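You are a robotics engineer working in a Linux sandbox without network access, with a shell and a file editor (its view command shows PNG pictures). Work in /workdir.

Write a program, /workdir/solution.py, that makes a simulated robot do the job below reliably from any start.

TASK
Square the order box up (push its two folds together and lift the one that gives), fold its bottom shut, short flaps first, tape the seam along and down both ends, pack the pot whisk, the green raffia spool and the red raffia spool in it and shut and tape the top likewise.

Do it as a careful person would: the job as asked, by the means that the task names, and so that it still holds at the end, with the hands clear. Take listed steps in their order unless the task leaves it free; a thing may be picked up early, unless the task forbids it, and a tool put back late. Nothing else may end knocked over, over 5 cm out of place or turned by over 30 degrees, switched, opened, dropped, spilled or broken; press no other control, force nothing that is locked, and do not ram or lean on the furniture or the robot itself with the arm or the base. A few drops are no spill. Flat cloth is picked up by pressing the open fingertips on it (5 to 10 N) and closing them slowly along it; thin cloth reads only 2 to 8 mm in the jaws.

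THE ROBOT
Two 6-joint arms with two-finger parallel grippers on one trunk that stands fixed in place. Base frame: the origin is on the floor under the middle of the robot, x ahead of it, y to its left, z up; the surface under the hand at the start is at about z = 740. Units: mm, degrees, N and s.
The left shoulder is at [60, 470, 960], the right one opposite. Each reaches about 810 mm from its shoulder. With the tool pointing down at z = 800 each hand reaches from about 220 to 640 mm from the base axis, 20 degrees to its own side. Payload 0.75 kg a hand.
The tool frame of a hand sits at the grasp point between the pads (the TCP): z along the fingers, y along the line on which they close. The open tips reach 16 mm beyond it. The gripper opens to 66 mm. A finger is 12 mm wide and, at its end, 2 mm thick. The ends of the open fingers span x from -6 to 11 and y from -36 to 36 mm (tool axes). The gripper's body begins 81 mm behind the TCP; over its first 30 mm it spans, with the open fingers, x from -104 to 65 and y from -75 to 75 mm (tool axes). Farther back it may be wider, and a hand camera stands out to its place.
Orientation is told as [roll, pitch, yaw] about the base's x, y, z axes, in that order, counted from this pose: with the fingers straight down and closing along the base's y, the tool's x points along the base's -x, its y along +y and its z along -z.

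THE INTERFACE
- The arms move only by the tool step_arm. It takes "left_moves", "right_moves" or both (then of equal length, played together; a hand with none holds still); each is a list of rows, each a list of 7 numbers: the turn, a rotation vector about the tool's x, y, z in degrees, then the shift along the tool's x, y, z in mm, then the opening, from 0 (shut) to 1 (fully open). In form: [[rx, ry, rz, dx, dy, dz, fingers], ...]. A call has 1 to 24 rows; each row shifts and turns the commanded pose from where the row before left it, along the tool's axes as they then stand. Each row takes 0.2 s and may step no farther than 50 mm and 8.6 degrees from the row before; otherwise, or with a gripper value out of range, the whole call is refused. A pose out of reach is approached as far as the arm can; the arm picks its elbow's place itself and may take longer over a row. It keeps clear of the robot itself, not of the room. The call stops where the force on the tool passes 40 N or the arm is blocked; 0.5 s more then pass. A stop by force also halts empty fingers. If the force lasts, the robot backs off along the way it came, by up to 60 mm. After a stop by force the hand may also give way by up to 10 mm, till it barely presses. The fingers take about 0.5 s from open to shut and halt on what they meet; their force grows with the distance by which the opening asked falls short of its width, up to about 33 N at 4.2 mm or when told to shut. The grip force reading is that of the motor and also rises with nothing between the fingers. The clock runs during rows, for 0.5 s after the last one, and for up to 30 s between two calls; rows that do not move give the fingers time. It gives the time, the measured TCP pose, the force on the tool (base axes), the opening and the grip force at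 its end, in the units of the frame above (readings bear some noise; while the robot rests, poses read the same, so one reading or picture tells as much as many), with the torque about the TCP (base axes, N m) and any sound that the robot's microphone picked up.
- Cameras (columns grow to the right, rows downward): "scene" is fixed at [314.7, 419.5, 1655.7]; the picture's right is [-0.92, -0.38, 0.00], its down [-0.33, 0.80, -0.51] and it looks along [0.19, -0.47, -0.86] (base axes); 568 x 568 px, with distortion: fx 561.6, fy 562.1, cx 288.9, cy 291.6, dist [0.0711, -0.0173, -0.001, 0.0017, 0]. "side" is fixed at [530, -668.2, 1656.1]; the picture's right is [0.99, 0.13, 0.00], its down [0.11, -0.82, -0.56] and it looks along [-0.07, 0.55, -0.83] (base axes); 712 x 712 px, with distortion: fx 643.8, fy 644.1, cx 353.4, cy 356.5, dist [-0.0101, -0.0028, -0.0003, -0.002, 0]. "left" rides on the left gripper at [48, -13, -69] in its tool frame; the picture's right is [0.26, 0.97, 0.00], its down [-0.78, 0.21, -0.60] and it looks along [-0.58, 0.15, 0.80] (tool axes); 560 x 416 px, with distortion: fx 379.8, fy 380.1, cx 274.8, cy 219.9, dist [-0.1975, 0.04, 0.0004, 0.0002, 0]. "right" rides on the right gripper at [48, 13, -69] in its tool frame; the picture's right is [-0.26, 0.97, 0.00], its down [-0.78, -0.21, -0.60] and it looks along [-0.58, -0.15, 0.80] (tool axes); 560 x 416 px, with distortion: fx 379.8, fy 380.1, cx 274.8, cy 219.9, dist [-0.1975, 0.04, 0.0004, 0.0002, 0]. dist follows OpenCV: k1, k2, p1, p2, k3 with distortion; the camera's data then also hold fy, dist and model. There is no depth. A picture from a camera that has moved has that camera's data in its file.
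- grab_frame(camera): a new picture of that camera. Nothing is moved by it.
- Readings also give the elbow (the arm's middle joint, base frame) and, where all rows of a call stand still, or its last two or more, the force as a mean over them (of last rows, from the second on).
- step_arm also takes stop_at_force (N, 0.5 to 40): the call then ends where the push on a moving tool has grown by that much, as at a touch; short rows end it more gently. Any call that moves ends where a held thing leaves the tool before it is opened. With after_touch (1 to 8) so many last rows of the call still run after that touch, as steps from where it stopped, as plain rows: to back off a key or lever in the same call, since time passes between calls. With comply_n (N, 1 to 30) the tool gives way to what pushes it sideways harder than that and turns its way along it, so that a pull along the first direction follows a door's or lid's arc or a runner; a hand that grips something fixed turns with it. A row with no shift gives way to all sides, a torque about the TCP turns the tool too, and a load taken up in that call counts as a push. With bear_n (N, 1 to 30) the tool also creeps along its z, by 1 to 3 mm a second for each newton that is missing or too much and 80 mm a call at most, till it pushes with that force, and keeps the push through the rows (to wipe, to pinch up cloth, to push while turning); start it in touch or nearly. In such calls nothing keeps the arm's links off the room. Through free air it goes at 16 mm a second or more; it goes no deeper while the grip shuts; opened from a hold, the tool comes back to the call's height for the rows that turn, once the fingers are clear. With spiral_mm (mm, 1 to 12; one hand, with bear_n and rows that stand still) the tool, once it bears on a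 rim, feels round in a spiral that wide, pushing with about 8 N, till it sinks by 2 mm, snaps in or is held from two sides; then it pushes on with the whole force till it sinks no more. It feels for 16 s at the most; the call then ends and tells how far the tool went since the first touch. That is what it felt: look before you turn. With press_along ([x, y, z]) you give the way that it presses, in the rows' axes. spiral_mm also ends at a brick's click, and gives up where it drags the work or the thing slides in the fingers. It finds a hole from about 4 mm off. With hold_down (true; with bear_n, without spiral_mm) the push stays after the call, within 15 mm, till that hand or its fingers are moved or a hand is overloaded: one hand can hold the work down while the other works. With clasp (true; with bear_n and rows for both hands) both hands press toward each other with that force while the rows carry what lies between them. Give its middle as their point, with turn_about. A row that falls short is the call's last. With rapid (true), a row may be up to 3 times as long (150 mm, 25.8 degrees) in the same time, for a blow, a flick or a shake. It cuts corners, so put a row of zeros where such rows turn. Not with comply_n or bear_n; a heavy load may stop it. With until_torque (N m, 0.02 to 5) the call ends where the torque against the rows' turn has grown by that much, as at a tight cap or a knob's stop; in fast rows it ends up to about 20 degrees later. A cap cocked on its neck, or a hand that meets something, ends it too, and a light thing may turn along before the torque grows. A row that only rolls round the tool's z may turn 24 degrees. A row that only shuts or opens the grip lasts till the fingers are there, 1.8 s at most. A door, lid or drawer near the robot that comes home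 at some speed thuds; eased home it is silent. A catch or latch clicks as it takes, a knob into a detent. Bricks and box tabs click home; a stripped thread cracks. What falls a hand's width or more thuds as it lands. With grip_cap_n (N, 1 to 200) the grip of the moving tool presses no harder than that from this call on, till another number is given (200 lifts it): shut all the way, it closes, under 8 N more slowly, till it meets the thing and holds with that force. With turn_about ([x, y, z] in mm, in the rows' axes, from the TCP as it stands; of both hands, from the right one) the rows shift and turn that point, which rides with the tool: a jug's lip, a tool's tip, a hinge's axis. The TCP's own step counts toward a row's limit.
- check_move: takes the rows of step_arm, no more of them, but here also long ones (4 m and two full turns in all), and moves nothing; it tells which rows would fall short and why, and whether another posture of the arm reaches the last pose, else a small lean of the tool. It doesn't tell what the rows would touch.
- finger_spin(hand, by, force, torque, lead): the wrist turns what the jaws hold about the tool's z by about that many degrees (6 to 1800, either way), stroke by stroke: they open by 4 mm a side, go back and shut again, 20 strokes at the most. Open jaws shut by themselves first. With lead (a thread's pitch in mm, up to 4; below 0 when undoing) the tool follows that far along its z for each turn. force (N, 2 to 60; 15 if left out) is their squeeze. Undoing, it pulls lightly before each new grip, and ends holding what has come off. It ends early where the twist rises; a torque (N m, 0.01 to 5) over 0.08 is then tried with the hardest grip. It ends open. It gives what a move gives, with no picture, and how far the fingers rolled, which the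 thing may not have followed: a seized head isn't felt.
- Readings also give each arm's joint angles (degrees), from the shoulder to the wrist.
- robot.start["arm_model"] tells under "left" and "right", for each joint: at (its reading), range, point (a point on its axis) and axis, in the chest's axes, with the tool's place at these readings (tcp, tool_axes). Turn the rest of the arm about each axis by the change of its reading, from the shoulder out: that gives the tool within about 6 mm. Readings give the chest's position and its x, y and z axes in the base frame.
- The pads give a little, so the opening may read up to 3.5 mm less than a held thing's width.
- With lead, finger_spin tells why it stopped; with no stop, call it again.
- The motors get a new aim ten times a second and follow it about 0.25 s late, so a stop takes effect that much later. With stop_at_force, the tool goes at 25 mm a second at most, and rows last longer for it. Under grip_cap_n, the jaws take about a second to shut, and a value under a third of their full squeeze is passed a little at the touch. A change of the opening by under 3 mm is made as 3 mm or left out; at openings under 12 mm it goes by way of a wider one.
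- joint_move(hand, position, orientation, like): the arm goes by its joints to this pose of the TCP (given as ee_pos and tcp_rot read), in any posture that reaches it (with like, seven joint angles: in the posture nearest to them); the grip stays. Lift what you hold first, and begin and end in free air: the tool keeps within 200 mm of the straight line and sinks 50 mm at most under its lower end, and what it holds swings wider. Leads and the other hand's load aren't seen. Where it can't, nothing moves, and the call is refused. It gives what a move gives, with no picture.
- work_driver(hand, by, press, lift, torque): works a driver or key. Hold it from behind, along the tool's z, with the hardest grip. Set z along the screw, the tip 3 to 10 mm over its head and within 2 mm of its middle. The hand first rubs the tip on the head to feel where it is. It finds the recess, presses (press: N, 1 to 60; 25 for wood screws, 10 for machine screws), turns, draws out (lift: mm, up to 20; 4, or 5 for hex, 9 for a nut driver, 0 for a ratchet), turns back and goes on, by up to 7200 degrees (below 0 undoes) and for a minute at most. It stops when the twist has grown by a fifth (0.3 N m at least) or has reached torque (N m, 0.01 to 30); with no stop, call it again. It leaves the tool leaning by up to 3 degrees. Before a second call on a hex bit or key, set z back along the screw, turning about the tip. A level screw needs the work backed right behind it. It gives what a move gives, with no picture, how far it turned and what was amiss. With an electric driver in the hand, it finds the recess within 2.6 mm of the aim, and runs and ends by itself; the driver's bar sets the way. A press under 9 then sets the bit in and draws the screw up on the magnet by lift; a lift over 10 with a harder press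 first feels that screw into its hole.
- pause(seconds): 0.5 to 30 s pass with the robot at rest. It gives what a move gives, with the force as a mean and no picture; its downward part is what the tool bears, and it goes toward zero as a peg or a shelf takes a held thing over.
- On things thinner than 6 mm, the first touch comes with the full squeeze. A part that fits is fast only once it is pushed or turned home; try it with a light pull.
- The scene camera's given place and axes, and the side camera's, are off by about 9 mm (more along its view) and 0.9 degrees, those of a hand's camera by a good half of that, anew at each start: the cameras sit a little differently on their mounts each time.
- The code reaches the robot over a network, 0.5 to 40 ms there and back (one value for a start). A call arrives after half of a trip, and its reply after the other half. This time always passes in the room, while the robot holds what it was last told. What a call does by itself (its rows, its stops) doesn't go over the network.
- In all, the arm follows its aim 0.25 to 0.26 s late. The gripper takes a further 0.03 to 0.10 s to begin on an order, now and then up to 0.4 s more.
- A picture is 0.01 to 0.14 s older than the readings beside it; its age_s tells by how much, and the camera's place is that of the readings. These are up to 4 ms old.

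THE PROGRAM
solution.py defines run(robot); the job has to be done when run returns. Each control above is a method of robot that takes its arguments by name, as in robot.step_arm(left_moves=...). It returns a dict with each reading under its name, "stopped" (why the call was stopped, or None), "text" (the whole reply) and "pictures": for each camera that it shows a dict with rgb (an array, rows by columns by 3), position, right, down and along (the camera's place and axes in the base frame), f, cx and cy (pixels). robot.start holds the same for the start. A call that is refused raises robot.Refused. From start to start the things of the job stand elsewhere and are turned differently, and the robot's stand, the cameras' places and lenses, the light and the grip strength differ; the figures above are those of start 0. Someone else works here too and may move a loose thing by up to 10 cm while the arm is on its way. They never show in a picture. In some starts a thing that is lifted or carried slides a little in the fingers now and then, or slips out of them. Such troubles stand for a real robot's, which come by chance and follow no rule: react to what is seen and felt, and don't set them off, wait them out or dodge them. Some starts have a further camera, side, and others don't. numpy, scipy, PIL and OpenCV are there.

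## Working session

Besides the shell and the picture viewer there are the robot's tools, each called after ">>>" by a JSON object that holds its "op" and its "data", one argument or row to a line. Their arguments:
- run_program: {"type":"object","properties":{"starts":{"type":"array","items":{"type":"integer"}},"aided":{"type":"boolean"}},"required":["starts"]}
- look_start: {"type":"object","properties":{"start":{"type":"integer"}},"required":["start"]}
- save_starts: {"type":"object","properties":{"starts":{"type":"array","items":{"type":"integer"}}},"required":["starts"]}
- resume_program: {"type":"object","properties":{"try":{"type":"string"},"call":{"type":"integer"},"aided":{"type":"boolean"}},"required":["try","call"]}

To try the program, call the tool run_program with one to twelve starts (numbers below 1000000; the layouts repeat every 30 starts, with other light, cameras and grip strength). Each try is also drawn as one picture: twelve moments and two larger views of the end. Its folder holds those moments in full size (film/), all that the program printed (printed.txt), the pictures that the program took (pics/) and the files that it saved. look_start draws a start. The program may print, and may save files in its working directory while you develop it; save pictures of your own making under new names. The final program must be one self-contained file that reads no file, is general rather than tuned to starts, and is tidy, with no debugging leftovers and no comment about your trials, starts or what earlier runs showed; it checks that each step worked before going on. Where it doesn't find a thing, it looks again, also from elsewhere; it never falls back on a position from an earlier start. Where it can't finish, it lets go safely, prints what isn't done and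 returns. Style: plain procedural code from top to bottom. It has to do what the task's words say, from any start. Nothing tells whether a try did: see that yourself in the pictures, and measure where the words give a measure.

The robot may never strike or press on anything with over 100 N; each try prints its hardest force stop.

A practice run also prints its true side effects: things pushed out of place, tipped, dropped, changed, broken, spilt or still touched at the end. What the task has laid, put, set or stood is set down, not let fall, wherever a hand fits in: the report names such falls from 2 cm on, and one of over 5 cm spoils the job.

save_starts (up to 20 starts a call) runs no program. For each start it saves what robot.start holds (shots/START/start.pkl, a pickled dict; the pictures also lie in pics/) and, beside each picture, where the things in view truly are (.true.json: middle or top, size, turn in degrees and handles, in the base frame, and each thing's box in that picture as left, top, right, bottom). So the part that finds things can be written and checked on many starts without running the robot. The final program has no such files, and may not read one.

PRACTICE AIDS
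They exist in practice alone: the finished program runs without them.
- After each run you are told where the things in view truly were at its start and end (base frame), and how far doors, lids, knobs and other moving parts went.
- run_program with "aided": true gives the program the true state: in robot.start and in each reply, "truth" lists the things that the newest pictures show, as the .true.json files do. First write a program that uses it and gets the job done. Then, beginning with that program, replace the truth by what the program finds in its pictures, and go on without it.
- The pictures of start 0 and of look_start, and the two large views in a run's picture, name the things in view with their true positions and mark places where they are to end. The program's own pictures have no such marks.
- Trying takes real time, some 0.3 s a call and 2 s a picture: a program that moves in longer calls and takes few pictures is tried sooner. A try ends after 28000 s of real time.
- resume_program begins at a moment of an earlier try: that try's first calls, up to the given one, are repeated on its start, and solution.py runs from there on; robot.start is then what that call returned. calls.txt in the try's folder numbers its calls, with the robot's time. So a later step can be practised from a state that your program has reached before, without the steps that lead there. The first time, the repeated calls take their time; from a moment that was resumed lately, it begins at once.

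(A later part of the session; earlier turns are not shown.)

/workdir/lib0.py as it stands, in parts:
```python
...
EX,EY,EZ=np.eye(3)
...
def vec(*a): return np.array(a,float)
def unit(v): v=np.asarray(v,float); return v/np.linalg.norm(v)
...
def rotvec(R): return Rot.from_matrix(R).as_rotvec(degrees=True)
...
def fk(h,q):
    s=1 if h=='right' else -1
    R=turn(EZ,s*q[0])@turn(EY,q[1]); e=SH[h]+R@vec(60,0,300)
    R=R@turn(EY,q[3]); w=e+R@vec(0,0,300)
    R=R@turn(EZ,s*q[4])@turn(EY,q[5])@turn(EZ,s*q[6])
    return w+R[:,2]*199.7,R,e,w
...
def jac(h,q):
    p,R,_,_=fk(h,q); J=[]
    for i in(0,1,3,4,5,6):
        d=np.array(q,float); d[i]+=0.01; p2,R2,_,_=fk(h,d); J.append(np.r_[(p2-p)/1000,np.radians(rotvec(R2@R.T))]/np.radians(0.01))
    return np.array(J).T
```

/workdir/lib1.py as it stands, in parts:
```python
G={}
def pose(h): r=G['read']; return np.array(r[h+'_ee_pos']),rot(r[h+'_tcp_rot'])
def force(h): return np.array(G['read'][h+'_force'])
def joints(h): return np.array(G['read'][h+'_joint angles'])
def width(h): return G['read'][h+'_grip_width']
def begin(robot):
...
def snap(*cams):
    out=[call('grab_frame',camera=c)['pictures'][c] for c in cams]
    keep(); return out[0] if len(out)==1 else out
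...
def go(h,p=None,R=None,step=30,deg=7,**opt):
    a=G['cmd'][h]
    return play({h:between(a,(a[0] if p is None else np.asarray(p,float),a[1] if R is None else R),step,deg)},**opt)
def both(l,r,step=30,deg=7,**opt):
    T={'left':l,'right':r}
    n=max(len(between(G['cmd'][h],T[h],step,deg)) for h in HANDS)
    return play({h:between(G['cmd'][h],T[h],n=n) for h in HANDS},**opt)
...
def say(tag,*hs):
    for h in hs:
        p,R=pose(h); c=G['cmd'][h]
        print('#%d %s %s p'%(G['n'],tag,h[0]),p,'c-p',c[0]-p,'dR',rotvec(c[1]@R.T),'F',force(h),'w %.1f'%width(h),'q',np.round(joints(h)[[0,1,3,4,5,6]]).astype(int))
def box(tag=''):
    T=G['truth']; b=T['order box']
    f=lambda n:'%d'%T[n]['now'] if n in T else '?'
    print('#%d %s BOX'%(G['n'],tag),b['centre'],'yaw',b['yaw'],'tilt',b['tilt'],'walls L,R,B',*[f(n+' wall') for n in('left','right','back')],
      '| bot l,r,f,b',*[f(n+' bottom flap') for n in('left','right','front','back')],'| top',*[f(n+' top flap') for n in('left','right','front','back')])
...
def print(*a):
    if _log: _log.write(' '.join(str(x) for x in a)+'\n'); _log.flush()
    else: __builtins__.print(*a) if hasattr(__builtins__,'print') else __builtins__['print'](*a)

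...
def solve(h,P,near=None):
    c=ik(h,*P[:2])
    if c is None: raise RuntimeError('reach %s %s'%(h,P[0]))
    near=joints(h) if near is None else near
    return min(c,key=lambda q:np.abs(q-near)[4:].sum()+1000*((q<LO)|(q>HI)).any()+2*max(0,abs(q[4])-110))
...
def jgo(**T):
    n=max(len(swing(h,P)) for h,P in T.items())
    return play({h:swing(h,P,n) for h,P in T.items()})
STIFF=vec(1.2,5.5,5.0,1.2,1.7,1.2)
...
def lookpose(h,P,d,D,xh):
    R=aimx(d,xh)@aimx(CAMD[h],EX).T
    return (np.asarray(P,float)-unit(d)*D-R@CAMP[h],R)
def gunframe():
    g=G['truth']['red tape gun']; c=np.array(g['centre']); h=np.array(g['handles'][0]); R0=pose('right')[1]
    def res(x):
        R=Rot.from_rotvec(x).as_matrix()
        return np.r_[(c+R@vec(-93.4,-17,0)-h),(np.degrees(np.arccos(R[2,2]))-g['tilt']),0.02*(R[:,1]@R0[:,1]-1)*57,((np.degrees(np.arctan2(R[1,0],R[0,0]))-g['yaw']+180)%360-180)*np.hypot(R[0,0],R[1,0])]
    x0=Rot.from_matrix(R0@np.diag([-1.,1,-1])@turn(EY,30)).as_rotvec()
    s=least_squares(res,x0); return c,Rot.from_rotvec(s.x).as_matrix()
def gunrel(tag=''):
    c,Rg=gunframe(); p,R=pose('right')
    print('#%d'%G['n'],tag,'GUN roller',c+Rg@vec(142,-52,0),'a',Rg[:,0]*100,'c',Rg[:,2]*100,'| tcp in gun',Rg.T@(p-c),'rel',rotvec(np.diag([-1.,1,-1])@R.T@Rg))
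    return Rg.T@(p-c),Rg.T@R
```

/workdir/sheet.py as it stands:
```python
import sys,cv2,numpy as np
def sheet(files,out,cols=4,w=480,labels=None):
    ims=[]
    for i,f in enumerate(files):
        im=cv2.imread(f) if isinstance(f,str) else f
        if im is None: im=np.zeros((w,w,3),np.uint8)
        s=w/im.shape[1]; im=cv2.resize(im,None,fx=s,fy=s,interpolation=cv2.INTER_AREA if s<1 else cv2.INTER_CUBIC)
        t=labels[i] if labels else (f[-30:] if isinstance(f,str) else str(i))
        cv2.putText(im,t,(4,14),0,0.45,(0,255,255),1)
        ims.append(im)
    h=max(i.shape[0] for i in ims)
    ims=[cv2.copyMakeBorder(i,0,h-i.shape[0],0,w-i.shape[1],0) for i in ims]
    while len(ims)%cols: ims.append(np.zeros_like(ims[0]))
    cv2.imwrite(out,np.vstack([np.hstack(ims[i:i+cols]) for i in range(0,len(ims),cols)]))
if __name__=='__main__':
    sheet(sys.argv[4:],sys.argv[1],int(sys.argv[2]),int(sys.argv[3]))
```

```bash
cd /workdir && ./L 220; python3 sheet.py v/a.png 3 520 $(ls runs/015*/pics/*left.png | tail -5) $(ls runs/015*/pics/*side.png | tail -1)
```

```text
/workdir/runs/015_start27/
resumed /workdir/runs/014_start27/state/15.9.pkl 16
#16  GUN roller [ 484.6 -178.9  885.2] a [ 63.8  33.6 -69.3] c [  1.7 -90.6 -42.3] | tcp in gun [-57.9 -20.8  -1.7] rel [-0.1 33.  -1.1]
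c check [ 0.6  0.8 -0. ] [ 0.  -0.9 -0.4]
#18  GUN roller [ 528.3 -259.6  873.3] a [ 52.5 -42.8 -73.6] c [-60.2 -79.8   3.4] | tcp in gun [-60.1 -17.8  -1.3] rel [-0.6 32.8 -1.5]
   #19 left hand out of reach, approached as far as the arm can: row 17 (row 17: joint 2 at its end (1 is at the shoulder); short by 5.0 mm and 2.0 degrees)
   #21 left hand out of reach, approached as far as the arm can: row 5 (row 5: joint 2 at its end (1 is at the shoulder); short by 4.0 mm and 7.0 degrees)
   #22 left hand out of reach, approached as far as the arm can: row 3 (row 3: joint 2 at its end (1 is at the shoulder); short by 3.0 mm and 3.0 degrees)
#26  GUN roller [430.8 -19.  954.7] a [-16.1  83.2 -53. ] c [-97.9 -20.1  -1.8] | tcp in gun [-58.4 -18.6   0.5] rel [-0.1 33.4 -1.4]
   #29 left hand out of reach, approached as far as the arm can: row 11 (row 11: joint 6 at its end (1 is at the shoulder); short by 2.0 mm and 7.0 degrees)
   #30 left hand out of reach, approached as far as the arm can: row 1 (row 1: joint 6 at its end (1 is at the shoulder); short by 2.0 mm and 7.0 degrees)
   #31 left hand out of reach, approached as far as the arm can: row 1 (row 1: joint 6 at its end (1 is at the shoulder); short by 1.0 mm and 7.0 degrees)
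   #33 stopped in row 3 (left hand): the force on the tool passed its limit at 40 N (the readings are from after the stop); the commanded pose is now the mea
```

View /workdir/v/a.png

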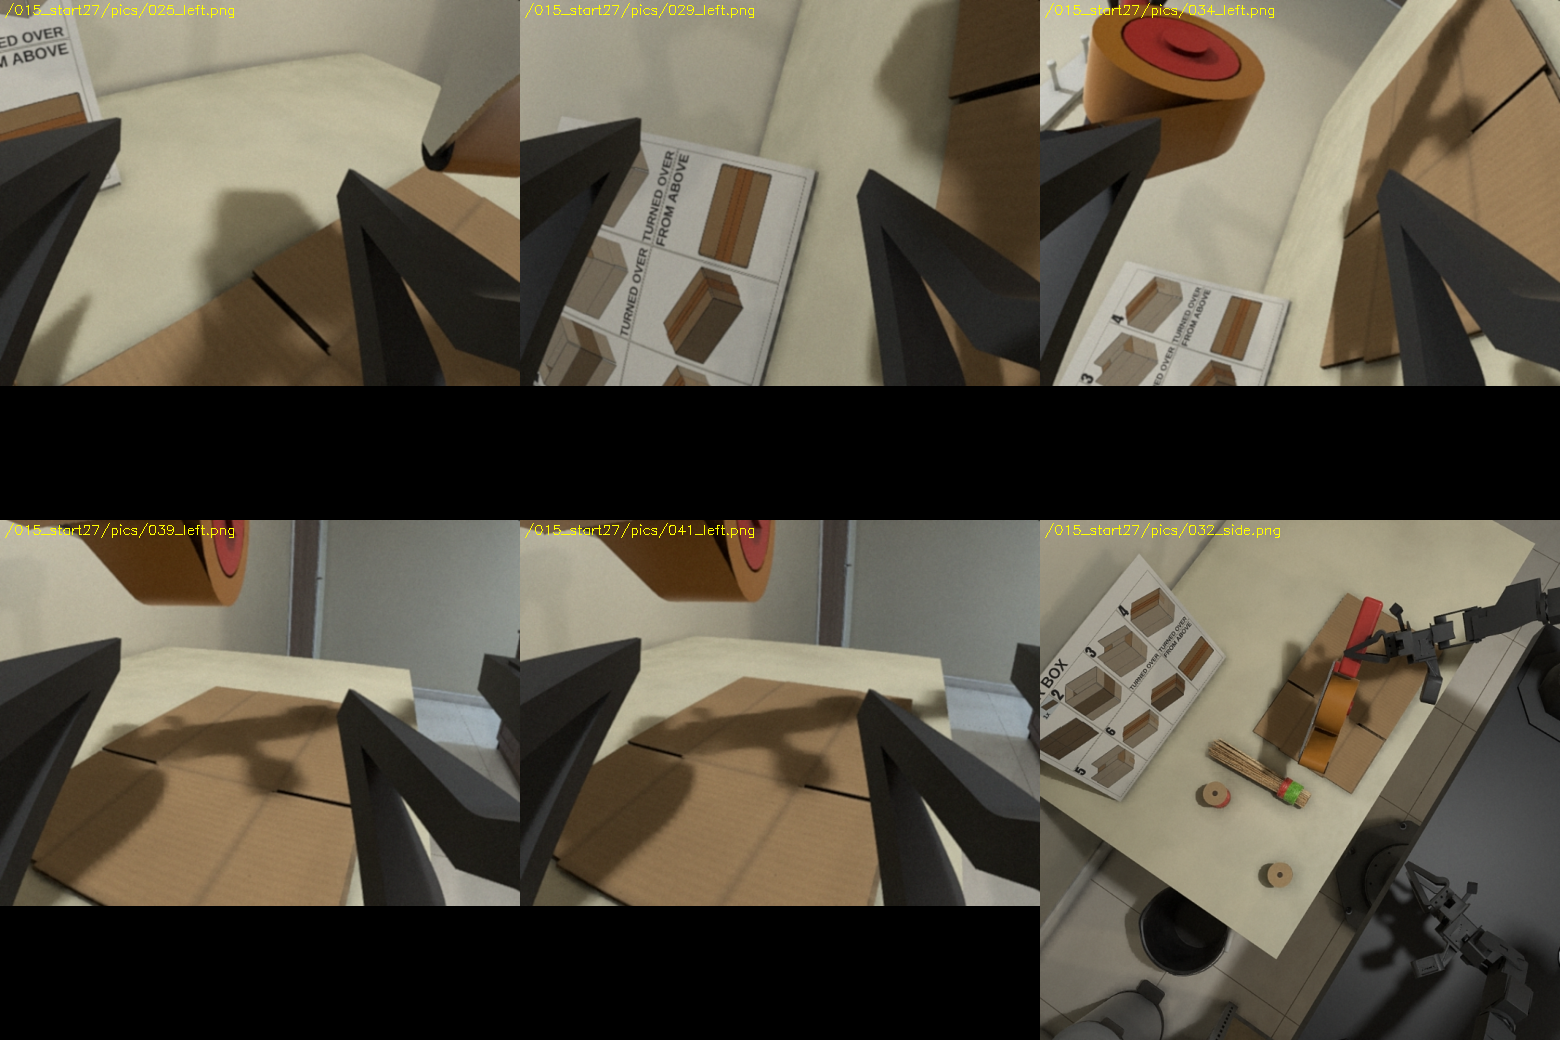

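```bash
cd /workdir && cat >> lib1.py <<'E'
def loads(h,P,L,near=None):
    q=solve(h,P,near); J=jac(h,q); W=np.zeros(6)
    for F,arm in L: W+=np.r_[F,np.cross(P[1]@arm/1000,F)]
    q[[0,1,3,4,5,6]]+=J.T@W/STIFF
    return fk(h,q)[:2]
ROLLER=vec(142,-52,0); COM=vec(35,-5,-3); WG=4.0
def gunpose(P,t,n,al):
    tp,tR=G['hold']
    a=-t*np.cos(np.radians(al))-n*np.sin(np.radians(al)); c=np.cross(n,t); Rg=np.c_[a,np.cross(c,a),c]
    return (P+Rg@(tp-ROLLER),Rg@tR)
def guncmd(P,t,n,al,F=vec(0,0,0),near=None):
    tp,tR=G['hold']
    return loads('right',gunpose(P,t,n,al),[(EZ*WG,tR.T@(COM-tp)),(np.asarray(F,float),tR.T@(ROLLER-tp))],near)
E
cat > e1.py <<'E'
def run(robot):
    begin(robot)
    G['hold']=gunrel()
    t=unit((-0.6,0.8,0)); P=vec(540,-380,753+12)
    jgo(right=guncmd(P+EZ*60,t,EZ,45),left=lookpose('left',P+t*100,(0.25,-0.8,-0.45),340,EZ)); snap('side','left'); gunrel(); say('',"right")
    go('right',*guncmd(P+EZ*15,t,EZ,45),step=10); snap('side'); gunrel(); say('','right')
    go('right',*guncmd(P,t,EZ,45,-EZ*6),step=5); snap('side','left'); gunrel('press'); say('','right')
    for s in(50,100,150,200):
        go('right',*guncmd(P+t*s,t,EZ,45,-EZ*6+t*2),step=10); snap('side','left'); gunrel('drag'); say('','right'); box()
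    for al in(60,75,90,105,120,135):
        go('right',*guncmd(P+t*200,t,EZ,al,-EZ*6+t*2),step=10,deg=3); snap('side','left'); gunrel('tilt %d'%al); say('','right')
    go('right',*guncmd(P+t*200+EZ*60,t,EZ,135),step=10,deg=3); snap('side','left'); gunrel('up'); say('','right'); box()
    print(G['truth'].keys())
E
./mk e1.py
```

```text
(no output)
```

>>> {"op": "resume_program", "data": {
  "try": "014_start27",
  "call": 16,
  "aided": true
}}

```text
start 27: the program ran to its end; ended at 41 s after 41 calls; force stops 0; side effects: order gun is still touched; picture: runs/016_start27/film.png
truly, at the start (base frame, mm): order box middle [475.0, -185.0, 742.0], turned -90.0 degrees; pot whisk middle [493.0, 30.0, 764.0], turned -90.0 degrees; order box inside top [420.0, -185.0, 818.0], turned -90.0 degrees; green raffia spool middle [375.0, 186.0, 768.0], turned -164.0 degrees; red raffia spool middle [587.0, 119.0, 768.0], turned -177.0 degrees; order box back wall middle [475.0, -335.0, 751.0], turned to 178.0 degrees (shut 90.0, open 0.0); order box back bottom flap middle [376.0, -335.0, 751.0], turned to 0.0 degrees (shut 90.0, open 0.0); order box front bottom flap middle [376.0, -185.0, 742.0], turned to 0.0 degrees (shut 90.0, open 0.0); order box back top flap middle [574.0, -335.0, 751.0], turned to 0.0 degrees (shut 90.0, open 0.0); order box left wall middle [475.0, -122.0, 748.0], turned to 2.0 degrees (shut 90.0, open 0.0); order box front top flap middle [574.0, -185.0, 742.0], turned to 0.0 degrees (shut 90.0, open 0.0); order box left bottom flap middle [380.0, -122.0, 748.0], turned to 0.0 degrees (shut 90.0, open 0.0); order box left top flap middle [570.0, -122.0, 748.0], turned to 0.0 degrees (shut 90.0, open 0.0); red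 tape gun middle [499.0, -601.0, 769.0], turned 10.0 degrees
truly, at the end (base frame, mm): order box middle [475.0, -185.0, 742.0], turned -90.0 degrees; pot whisk middle [489.0, 20.0, 764.0], turned -100.0 degrees; order box inside top [420.0, -185.0, 819.0], turned -90.0 degrees; green raffia spool middle [375.0, 186.0, 768.0], turned -164.0 degrees; red raffia spool middle [587.0, 119.0, 768.0], turned -177.0 degrees; red tape gun middle [395.0, -221.0, 950.0], turned -141.0 degrees; order box left bottom flap middle [380.0, -122.0, 748.0], turned to 0.0 degrees (shut 90.0, open 0.0); order box left wall middle [475.0, -122.0, 748.0], turned to 2.0 degrees (shut 90.0, open 0.0); order box front bottom flap middle [376.0, -185.0, 742.0], turned to 0.1 degrees (shut 90.0, open 0.0); order box left top flap middle [570.0, -122.0, 748.0], turned to 0.0 degrees (shut 90.0, open 0.0); order box front top flap middle [574.0, -185.0, 742.0], turned to 0.0 degrees (shut 90.0, open 0.0); order box back bottom flap middle [376.0, -335.0, 751.0], turned to 0.5 degrees (shut 90.0, open 0.0); order box back wall middle [475.0, -335.0, 751.0], turned to 178.0 degrees (shut 90.0, open 0.0); order box back top flap middle [574.0, -335.0, 751.0], turned to 0.0 degrees (shut 90.0, open 0.0)
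truly, parts that move: order box back wall turns from 90 (shut) to 0 (open) degrees: 178 at the start, 178 to 178 on the way, 178 at the end; order box back bottom flap turns from 90 (shut) to 0 (open) degrees: 0 at the start, 0 to 0.5 on the way, 0.5 at the end; order box front bottom flap turns from 90 (shut) to 0 (open) degrees: 0 at the start, 0 to 0.1 on the way, 0.1 at the end; order box back top flap turns from 90 (shut) to 0 (open) degrees: 0 at the start, 0 to 0 on the way, 0 at the end; order box left wall turns from 90 (shut) to 0 (open) degrees: 2 at the start, 2 to 2 on the way, 2 at the end; order box front top flap turns from 90 (shut) to 0 (open) degrees: 0 at the start, 0 to 0 on the way, 0 at the end; order box left bottom flap turns from 90 (shut) to 0 (open) degrees: 0 at the start, 0 to 0 on the way, 0 at the end; order box left top flap turns from 90 (shut) to 0 (open) degrees: 0 at the start, 0 to 0 on the way, 0 at the end
```

```bash
cd /workdir && ./L 170; python3 sheet.py v/a.png 4 400 $(ls runs/016*/pics/*left.png | tail -12)
```

```text
/workdir/runs/016_start27/
resumed /workdir/runs/014_start27/state/15.9.pkl 16
#16  GUN roller [ 484.6 -178.9  885.2] a [ 63.8  33.6 -69.3] c [  1.7 -90.6 -42.3] | tcp in gun [-57.9 -20.8  -1.7] rel [-0.1 33.  -1.1]
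#19  GUN roller [ 463.8 -410.3  833.7] a [  4.6 -73.4 -67.7] c [-89.8 -32.7  29.4] | tcp in gun [-55.1 -18.9   0.6] rel [-1.   9.2 -2.1]
#19  r p [ 468.7 -285.5  989.7] c-p [2.9 2.3 5. ] dR [-1.4 -1.6  0.4] F [-6.8 -4.3 -0.7] w 21.8 q [ 32  -3 134  49 -25  92]
#21  GUN roller [ 469.5 -407.1  793.9] a [  5.2 -72.9 -68.2] c [-90.5 -32.3  27.6] | tcp in gun [-55.6 -19.2   0.3] rel [-0.7  9.1 -2.3]
#21  r p [ 472.7 -283.   951. ] c-p [-0.8  0.3 -1.5] dR [-1.6 -0.9  0.6] F [1.1 1.4 3. ] w 21.8 q [ 33   4 136  37 -32 106]
#24 press GUN roller [ 458.4 -406.5  769.2] a [  2.6 -72.6 -68.8] c [-89.4 -32.5  30.9] | tcp in gun [-55.9 -19.   -0.3] rel [-1.2  8.7 -2.4]
#24  r p [ 468.3 -282.8  926.9] c-p [ 0.3 -1.4 -1.8] dR [-1.8 -0.5  0.3] F [1.1 2.3 1.7] w 21.8 q [ 33   8 137  34 -35 110]
#27 drag GUN roller [ 427.8 -367.6  767.1] a [  3.6 -73.5 -67.7] c [-89.3 -32.8  30.9] | tcp in gun [-56.3 -18.8   0.1] rel [-0.7  8.8 -2.2]
#27  r p [ 435.4 -241.5  923.6] c-p [0.2 2.5 1.4] dR [-0.9 -0.5  0.4] F [-3.5 -5.5  2. ] w 21.8 q [ 44   8 137  48 -39 103]
#27  BOX [475.0, -185.0, 742.0] yaw -90.0 tilt 0 walls L,R,B 2 2 178 | bot l,r,f,b 0 0 0 0 | top 0 0 0 0
#30 drag GUN roller [ 396.8 -328.2  768.1] a [  2.6 -73.5 -67.7] c [-89.7 -31.7  30.9] | tcp in gun [-56.4 -19.1   1.1] rel [-0.3  8.5 -1.9]
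#30  r p [ 405.1 -202.4  924.8] c-p [0.2 3.3 0.7] dR [-1.3 -0.8  0.8] F [-3.5 -6.7 -0.1] w 21.8 q [ 54   9 135  62 -43  97]
#30  BOX [475.0, -185.0, 742.0] yaw -90.0 tilt 0 walls L,R,B 2 2 178 | bot l,r,f,b 0 0 0 0 | top 0 0 0 0
#33 drag GUN roller [ 368.4 -290.5  768.2] a [  3.3 -73.5 -67.7] c [-89.3 -32.6  31. ] | tcp in gun [-56.2 -19.4   0.5] rel [-0.9  8.8 -1.9]
#33  r p [ 376.  -164.3  924.3] c-p [-1.   5.2  1.6] dR [-1.1 -0.7  0.8] F [-2.4 -7.4 -1.4] w 21.8 q [ 63  11 131  72 -48  92]
#33  BOX [475.0, -185.0, 742.0] yaw -90.0 tilt 0 walls L,R,B 2 2 178 | bot l,r,f,b 0 0 0 0 | top 0 0 0 0
#36 drag GUN roller [ 338.7 -248.9  766.8] a [  3.7 -73.2 -68.1] c [-89.1 -33.2  30.9] | tcp in gun [-56.2 -18.8   1.6] rel [-1.   8.8 -2.3]
#36  r p [ 345.  -124.2  924.3] c-p [-0.5  4.9  1.8] dR [-0.9 -0.5  0.5] F [-2.9 -8.5 -1.1] w 21.8 q [ 71  15 126  81 -52  88]
#36  BOX [475.0, -185.0, 742.0] yaw -90.0 tilt 0 walls L,R,B 2 2 178 | bot l,r,f,b 0 0 0 0 | top 0 0 0 0
#39 tilt 60 GUN roller [ 339.2 -249.9  767.9] a [ -8.5 -59.  -80.3] c [-84.3 -38.7  37.4] | tcp in gun [-55.5 -19.3   1. ] rel [-0.6  9.  -2.6]
#39  r p [ 372.6 -157.   942. ] c-p [-0.1  0.8  9.1] dR [ 0.4 -0.6  0.7] F [  4.   10.6 -10.3] w 21.8 q [ 60   5 130  78 -36  93]
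#42 tilt 75 GUN roller [ 340.8 -255.7  774.7] a [-21.9 -42.7 -87.7] c [-77.  -47.7  42.4] | tcp in gun [-54.5 -19.8   0.4] rel [-1.1  8.9 -1.8]
#42  r p [ 402.7 -196.7  954.5] c-p [ 0.8 -0.3  8.8] dR [ 0.3 -1.   0.3] F [ 5.8  8.6 -9. ] w 21.8 q [ 45  -2 133  66 -16 107]
   #43 right hand out of reach, approached as far as the arm can: row 5 (row 5: joint 6 at its end (1 is at the shoulder); short by 9.0 mm and 2.0 degrees)
#45 tilt 90 GUN roller [ 344.8 -256.6  774.8] a [-31.1 -29.1 -90.5] c [-74.  -52.3  42.3] | tcp in gun [-53.9 -20.1   0.2] rel [-0.2  9.3 -2.5]
#45  r p [ 424.6 -225.3  953.8] c-p [ 11.7 -14.    8.8] dR [4.2 1.7 0.2] F [  7.2   5.6 -10.9] w 21.8 q [ 34  -2 133  -2  -6 176]
   #46 right hand out of reach, approached as far as the arm can: row 1 (row 1: joint 6 at its end (1 is at the shoulder); short by 8.0 mm and 2.0 degrees)
#48 tilt 105 GUN roller [ 345.1 -256.   774.1] a [-31.7 -28.9 -90.4] c [-76.8 -48.1  42.3] | tcp in gun [-53.5 -20.2   0.5] rel [ 2.5  9.4 -3. ]
#48  r p [ 424.3 -226.1  953.2] c-p [ 42.4 -53.1  -5.7] dR [16.1 10.6  0.3] F [ 5.   3.9 -9.8] w 21.8 q [ 34  -2 133  -2  -6 176]
   #49 right hand out of reach, approached as far as the arm can: row 1 (row 1: joint 6 at its end (1 is at the shoulder); short by 8.0 mm and 2.0 degrees)
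#51 tilt 120 GUN roller [ 343.9 -255.3  774.8] a [-32.  -28.1 -90.5] c [-75.6 -49.9  42.3] | tcp in gun [-53.4 -20.2   0.1] rel [ 1.2  9.5 -2.6]
#51  r p [ 424.5 -226.4  953.3] c-p [ 69.5 -88.6 -33.4] dR [27.3 19.2  0.6] F [ 6.8  4.9 -6.1] w 21.8 q [ 34  -2 133  -1  -6 176]
   #52 right hand out of reach, approached as far as the arm can: row 1 (row 1: joint 6 at its end (1 is at the shoulder); short by 8.0 mm and 2.0 degrees)
#54 tilt 135 GUN roller [ 345.8 -257.8  774.2] a [-31.8 -28.7 -90.4] c [-76.7 -48.3  42.3] | tcp in gun [-53.6 -20.1   0.5] rel [ 2.1  9.3 -2.6]
#54  r p [ 425.5 -228.2  953.3] c-p [  90.6 -115.7  -71.7] dR [39.3 28.4  0.5] F [ 4.5  3.4 -6.8] w 21.8 q [ 33  -2 133  -2  -6 176]
#57 up GUN roller [ 319.2 -216.4  819.2] a [-31.4 -26.  -91.3] c [-73.5 -54.3  40.7] | tcp in gun [-53.2 -19.4   0.8] rel [-2.2  9.5 -2. ]
#57  r p [ 399.4 -192.1  998.5] c-p [ 121.4 -157.   -49.1] dR [39.5 27.5  1. ] F [ 4.7  2.6 -4.3] w 21.8 q [ 43  -8 129 106  -8  75]
#57  BOX [475.0, -185.0, 742.0] yaw -90.0 tilt 0 walls L,R,B 2 2 178 | bot l,r,f,b 0 0 0 0 | top 0 0 0 0
dict_keys(['order box', 'pot whisk', 'inside', 'green raffia spool', 'red raffia spool', 'back wall', 'back bottom flap', 'front bottom flap', 'back top flap', 'left wall
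```

View /workdir/v/a.png

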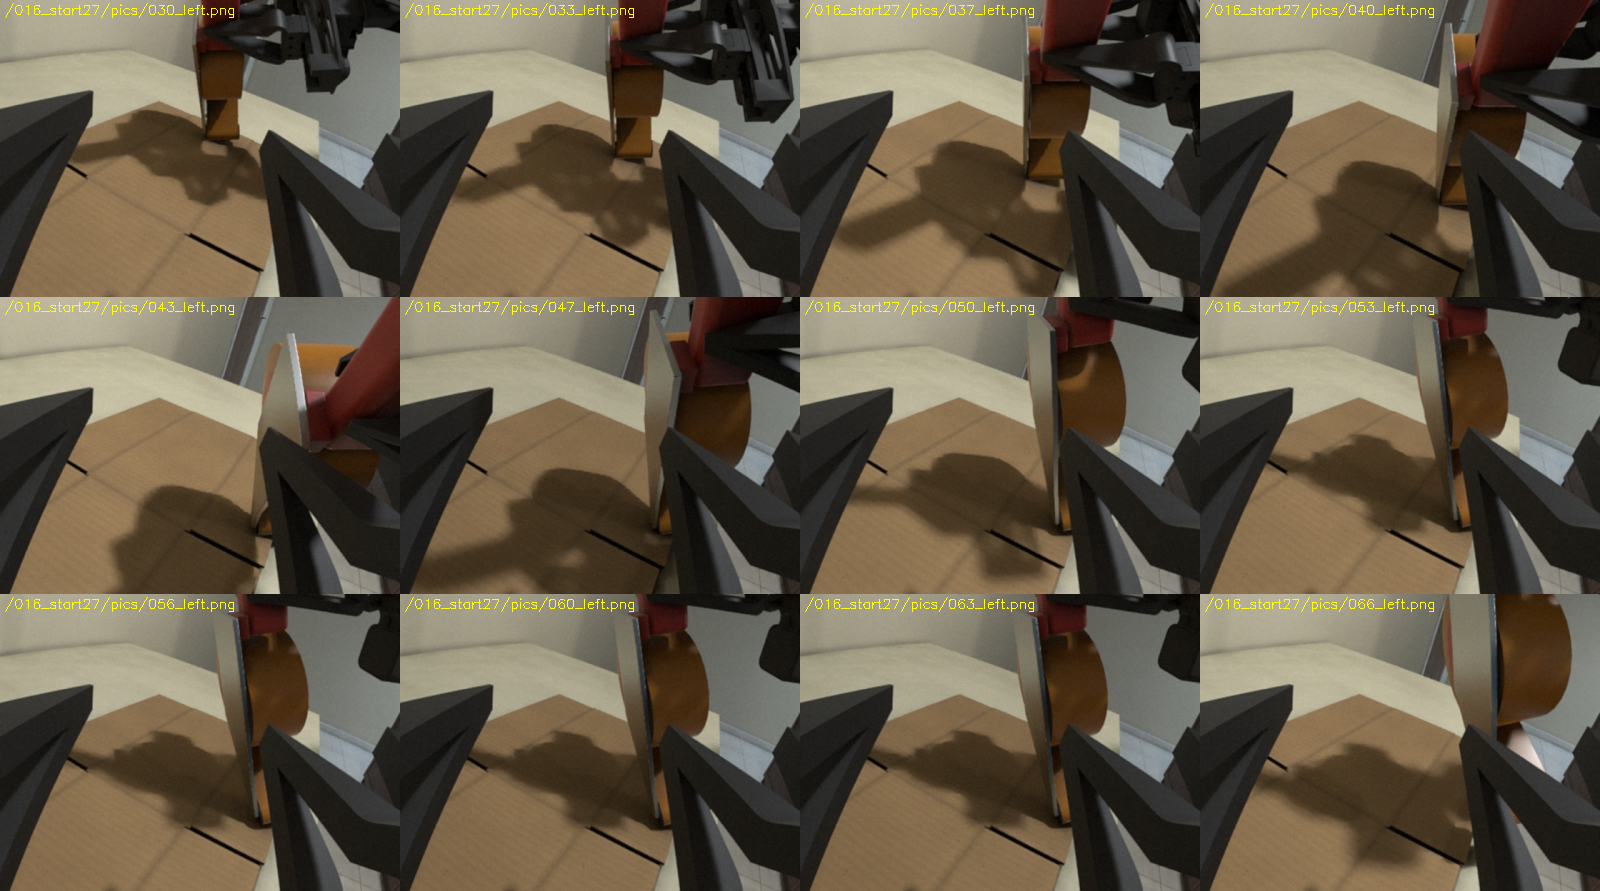

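```bash
cd /workdir && python3 - <<'E'
import cv2,glob
from sheet import sheet
f=sorted(glob.glob('runs/016*/pics/*side.png')); print(f)
ims=[cv2.imread(x)[80:400,250:620] for x in (f[-11],f[-8],f[-2],f[-1])]+[cv2.imread(sorted(glob.glob('runs/016*/pics/*left.png'))[-1]),cv2.imread('runs/016_start27/film.png')[:200]]
sheet(ims[:5],'v/a.png',3,520)
E
```

```text
['runs/016_start27/pics/023_side.png', 'runs/016_start27/pics/027_side.png', 'runs/016_start27/pics/029_side.png', 'runs/016_start27/pics/032_side.png', 'runs/016_start27/pics/036_side.png', 'runs/016_start27/pics/039_side.png', 'runs/016_start27/pics/042_side.png', 'runs/016_start27/pics/046_side.png', 'runs/016_start27/pics/049_side.png', 'runs/016_start27/pics/052_side.png', 'runs/016_start27/pics/055_side.png', 'runs/016_start27/pics/059_side.png', 'runs/016_start27/pics/062_side.png', 'runs/016_start27/pics/065_side.png']
```

View /workdir/v/a.png

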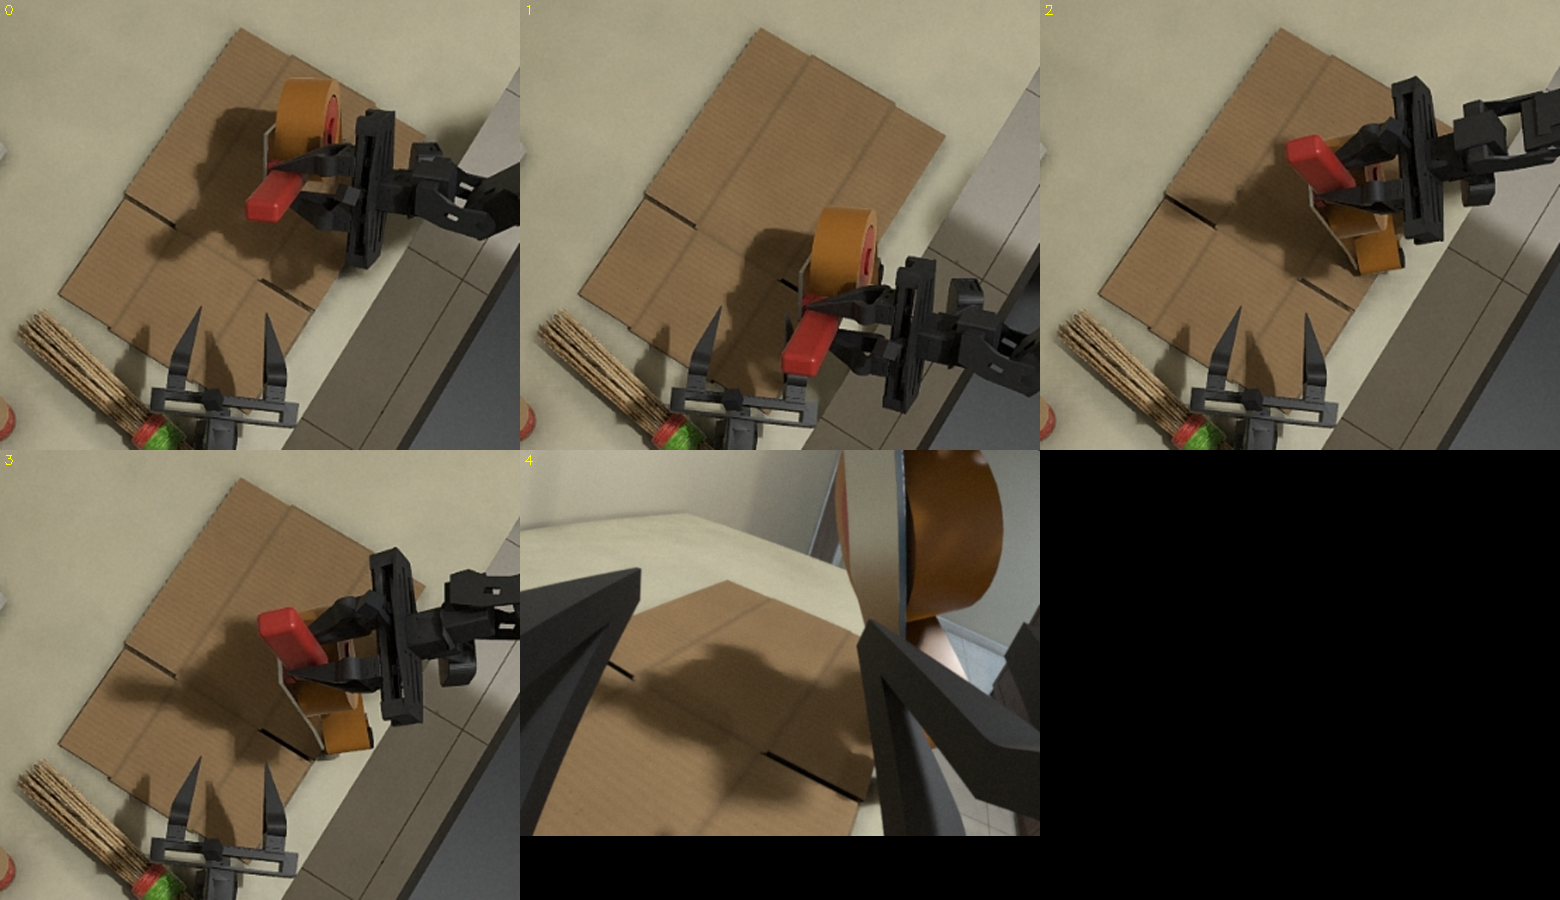

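```bash
cd /workdir && cat >> lib1.py <<'E'
def gl(tag=''):
    c,Rg=gunframe(); p,R=pose('right'); r=rotvec(np.diag([-1.,1,-1])@R.T@Rg)
    print('#%d'%G['n'],tag,'roller',c+Rg@ROLLER,'a',np.round(Rg[:,0]*100),'c',np.round(Rg[:,2]*100),'rel',np.round(r),'F',np.round(force('right')),'w',width('right'),'q',np.round(joints('right')[[0,1,3,4,5,6]]).astype(int))
    return Rg.T@(p-c),Rg.T@R
E
cat > e1.py <<'E'
def run(robot):
    begin(robot)
    G['hold']=gl()
    t=unit((-1,0.15,0)); P=vec(590,-250,753+12)
    both(lookpose('left',P+t*100+EZ*20,(0.1,-0.8,-0.35),330,EZ),guncmd(P+EZ*60,t,EZ,45)); snap('side','left'); G['hold']=gl()
    go('right',*guncmd(P+EZ*15,t,EZ,45),step=10); snap('side'); gl()
    go('right',*guncmd(P,t,EZ,45,-EZ*6),step=5); snap('side','left'); gl('press')
    for s in(50,100,150):
        go('right',*guncmd(P+t*s,t,EZ,45,-EZ*6+t*2),step=10); snap('side','left'); gl('drag'); print(G['truth']['order box']['centre'])
    for al in(60,75,90,105,120,135):
        go('right',*guncmd(P+t*150,t,EZ,al,-EZ*6+t*2),step=10,deg=3); snap('side','left'); gl('tilt %d'%al)
    go('right',*guncmd(P+t*150+EZ*60,t,EZ,135),step=10,deg=3); snap('side','left'); gl('up'); box()
E
./mk e1.py
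```

```text
(no output)
```

>>> {"op": "resume_program", "data": {
  "try": "014_start27",
  "call": 16,
  "aided": true
}}

```text
start 27: the program ran to its end; ended at 39 s after 38 calls; force stops 0; side effects: order gun is still touched; order whisk is still touched; picture: runs/017_start27/film.png
truly, at the start (base frame, mm): order box middle [475.0, -185.0, 742.0], turned -90.0 degrees; pot whisk middle [493.0, 30.0, 764.0], turned -90.0 degrees; order box inside top [420.0, -185.0, 818.0], turned -90.0 degrees; green raffia spool middle [375.0, 186.0, 768.0], turned -164.0 degrees; red raffia spool middle [587.0, 119.0, 768.0], turned -177.0 degrees; order box back wall middle [475.0, -335.0, 751.0], turned to 178.0 degrees (shut 90.0, open 0.0); order box back bottom flap middle [376.0, -335.0, 751.0], turned to 0.0 degrees (shut 90.0, open 0.0); order box front bottom flap middle [376.0, -185.0, 742.0], turned to 0.0 degrees (shut 90.0, open 0.0); order box back top flap middle [574.0, -335.0, 751.0], turned to 0.0 degrees (shut 90.0, open 0.0); order box left wall middle [475.0, -122.0, 748.0], turned to 2.0 degrees (shut 90.0, open 0.0); order box front top flap middle [574.0, -185.0, 742.0], turned to 0.0 degrees (shut 90.0, open 0.0); order box left bottom flap middle [380.0, -122.0, 748.0], turned to 0.0 degrees (shut 90.0, open 0.0); order box left top flap middle [570.0, -122.0, 748.0], turned to 0.0 degrees (shut 90.0, open 0.0); red tape gun middle [499.0, -601.0, 769.0], turned 10.0 degrees
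truly, at the end (base frame, mm): order box middle [475.0, -185.0, 742.0], turned -90.0 degrees; pot whisk middle [494.0, 26.0, 764.0], turned -88.0 degrees; order box inside top [420.0, -185.0, 818.0], turned -90.0 degrees; green raffia spool middle [375.0, 186.0, 768.0], turned -164.0 degrees; red raffia spool middle [587.0, 119.0, 768.0], turned -177.0 degrees; red tape gun middle [580.0, -245.0, 896.0], turned 171.0 degrees; order box left wall middle [475.0, -122.0, 748.0], turned to 2.0 degrees (shut 90.0, open 0.0); order box left bottom flap middle [380.0, -122.0, 748.0], turned to 0.0 degrees (shut 90.0, open 0.0); order box left top flap middle [570.0, -122.0, 748.0], turned to 0.0 degrees (shut 90.0, open 0.0); order box back top flap middle [574.0, -335.0, 751.0], turned to 0.5 degrees (shut 90.0, open 0.0); order box front top flap middle [574.0, -185.0, 742.0], turned to 0.0 degrees (shut 90.0, open 0.0); order box front bottom flap middle [376.0, -185.0, 742.0], turned to 0.0 degrees (shut 90.0, open 0.0); order box back wall middle [475.0, -335.0, 751.0], turned to 178.0 degrees (shut 90.0, open 0.0); order box back bottom flap middle [376.0, -335.0, 751.0], turned to 0.0 degrees (shut 90.0, open 0.0); leaflet middle [864.0, 40.0, 873.0], turned -90.0 degrees
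truly, parts that move: order box back wall turns from 90 (shut) to 0 (open) degrees: 178 at the start, 178 to 178 on the way, 178 at the end; order box back bottom flap turns from 90 (shut) to 0 (open) degrees: 0 at the start, 0 to 0 on the way, 0 at the end; order box front bottom flap turns from 90 (shut) to 0 (open) degrees: 0 at the start, 0 to 0 on the way, 0 at the end; order box back top flap turns from 90 (shut) to 0 (open) degrees: 0 at the start, 0 to 0.5 on the way, 0.5 at the end; order box left wall turns from 90 (shut) to 0 (open) degrees: 2 at the start, 2 to 2 on the way, 2 at the end; order box front top flap turns from 90 (shut) to 0 (open) degrees: 0 at the start, 0 to 0 on the way, 0 at the end; order box left bottom flap turns from 90 (shut) to 0 (open) degrees: 0 at the start, 0 to 0 on the way, 0 at the end; order box left top flap turns from 90 (shut) to 0 (open) degrees: 0 at the start, 0 to 0 on the way, 0 at the end
```

```bash
cd /workdir && ./L 170; python3 sheet.py v/a.png 4 400 $(ls runs/017*/pics/*left.png | tail -12)
```

```text
/workdir/runs/017_start27/
resumed /workdir/runs/014_start27/state/15.9.pkl 16
#16  roller [ 484.6 -178.9  885.2] a [ 64.  34. -69.] c [  2. -91. -42.] rel [-0. 33. -1.] F [ 9.  1. -9.] w 21.6 q [  7  -2 138 109  71   4]
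#19  roller [ 582.9 -248.3  818.8] a [ 68.  -9. -73.] c [-17. -98.  -3.] rel [ 1. 33. -2.] F [-9. -3. -3.] w 21.8 q [ 15   5 124 104  40   4]
#21  roller [ 590.9 -249.3  785.2] a [ 69. -10. -71.] c [-15. -99.  -2.] rel [ 0. 33. -2.] F [1. 0. 2.] w 21.6 q [ 15  10 126 111  41  -7]
#24 press roller [ 586.8 -252.6  762.9] a [ 69. -11. -72.] c [-16. -99.   0.] rel [ 0. 33. -2.] F [1. 0. 2.] w 21.6 q [ 16  13 127 115  42 -12]
#27 drag roller [ 543.4 -241.6  763.1] a [ 71. -10. -69.] c [-13. -99.   2.] rel [ 1. 33. -2.] F [ 9.  1. -5.] w 21.6 q [ 20   8 136 122  42 -20]
[475.0, -185.0, 742.0]
#30 drag roller [ 493.6 -234.6  763.7] a [ 71. -10. -70.] c [-13. -99.   2.] rel [ 0. 33. -1.] F [ 8.  1. -6.] w 21.6 q [ 26   2 144 131  41 -26]
[475.0, -185.0, 742.0]
#33 drag roller [ 443.6 -230.5  763.7] a [ 71. -11. -70.] c [-14. -99.   2.] rel [ 1. 32. -2.] F [ 7.  3. -7.] w 21.6 q [ 34  -4 152 143  39 -33]
[475.0, -185.0, 742.0]
#36 tilt 60 roller [ 436.5 -225.9  763.4] a [ 51.  -7. -86.] c [-14. -99.  -0.] rel [ 1. 33. -1.] F [-8. -1.  1.] w 21.6 q [ 24  -5 140 104  36  14]
#39 tilt 75 roller [ 433.1 -223.2  763.4] a [ 25.  -3. -97.] c [-12. -99.  -0.] rel [ 0. 33. -1.] F [-8. -2. -0.] w 21.6 q [ 16   3 124  79  46  48]
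#42 tilt 90 roller [ 431.3 -222.8  764.4] a [  -1.    0. -100.] c [-13. -99.  -0.] rel [ 1. 33. -2.] F [-10.  -1.  -2.] w 21.6 q [ 12  16 106  68  59  69]
#45 tilt 105 roller [ 435.5 -220.5  764.7] a [-26.   4. -96.] c [-15. -99.  -1.] rel [ 1. 34. -2.] F [-13.  -1.  -2.] w 21.6 q [ 8 30 86 63 72 86]
#48 tilt 120 roller [ 438.6 -223.4  765.4] a [-49.   7. -87.] c [-14. -99.   0.] rel [ 1. 34. -2.] F [-16.  -1.  -1.] w 21.6 q [  6  47  63  62  84 103]
#51 tilt 135 roller [ 442.4 -220.6  773.1] a [-69.  11. -72.] c [-14. -99.  -2.] rel [ 0. 34. -1.] F [-18.  -1.   7.] w 21.6 q [  5  69  29  66  98 126]
#54 up roller [ 446.3 -225.9  827.9] a [-68.  10. -73.] c [-13. -99.  -2.] rel [ 0. 33. -1.] F [-6.  0.  0.] w 21.6 q [  4  71  14  68 103 137]
#54  BOX [475.0, -185.0, 742.0] yaw -90.0 tilt 0 walls L,R,B 2 2 178 | bot l,r,f,b 0 0 0 0 | top 0 0 0 0
```

View /workdir/v/a.png

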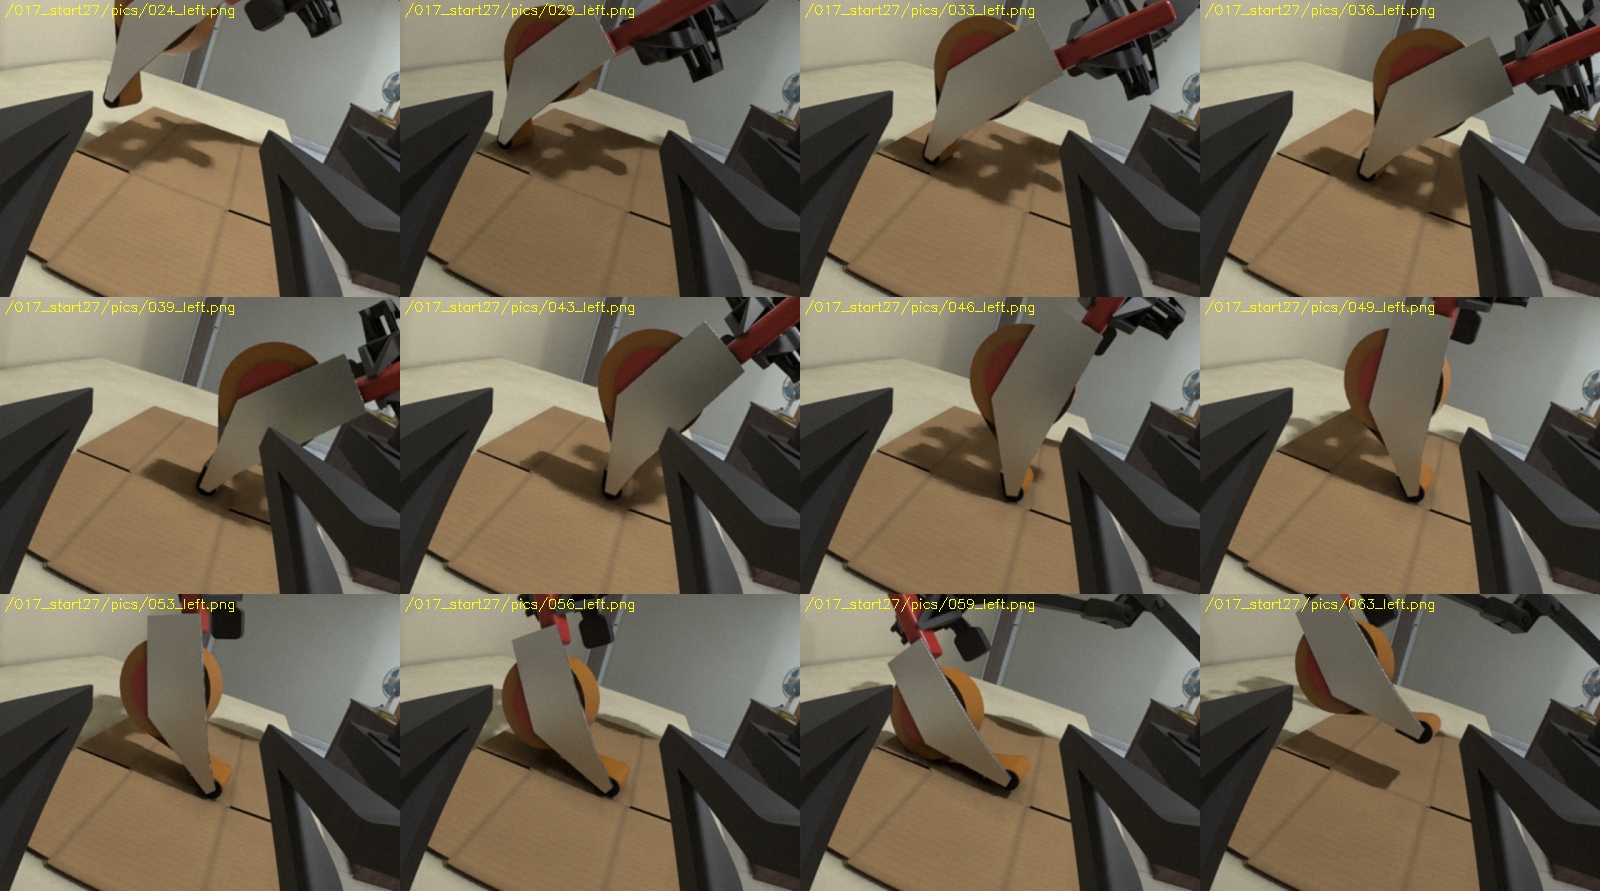

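```bash
cd /workdir && python3 - <<'E'
import cv2,glob
from sheet import sheet
r=lambda f,x,y,w:cv2.imread(f)[y-w:y+w,x-w:x+w]
d='runs/017_start27/pics/'
print(sorted(glob.glob(d+'*side.png'))[-3:])
ims=[r(d+'063_left.png',305,180,50),r(d+'059_left.png',290,255,50),r(d+'046_left.png',300,265,50),r('runs/015_start27/pics/025_left.png',490,165,60),r('runs/003_start27/pics/012_right.png',275,350,60),r(sorted(glob.glob(d+'*side.png'))[-1],400,220,110)]
sheet(ims,'v/a.png',3,450)
E
grep -i -h -E "sound|heard|click" runs/01[4-7]*/printed.txt | head; cat runs/017_start27/printed.txt | head
```

```text
['runs/017_start27/pics/055_side.png', 'runs/017_start27/pics/058_side.png', 'runs/017_start27/pics/062_side.png']
```

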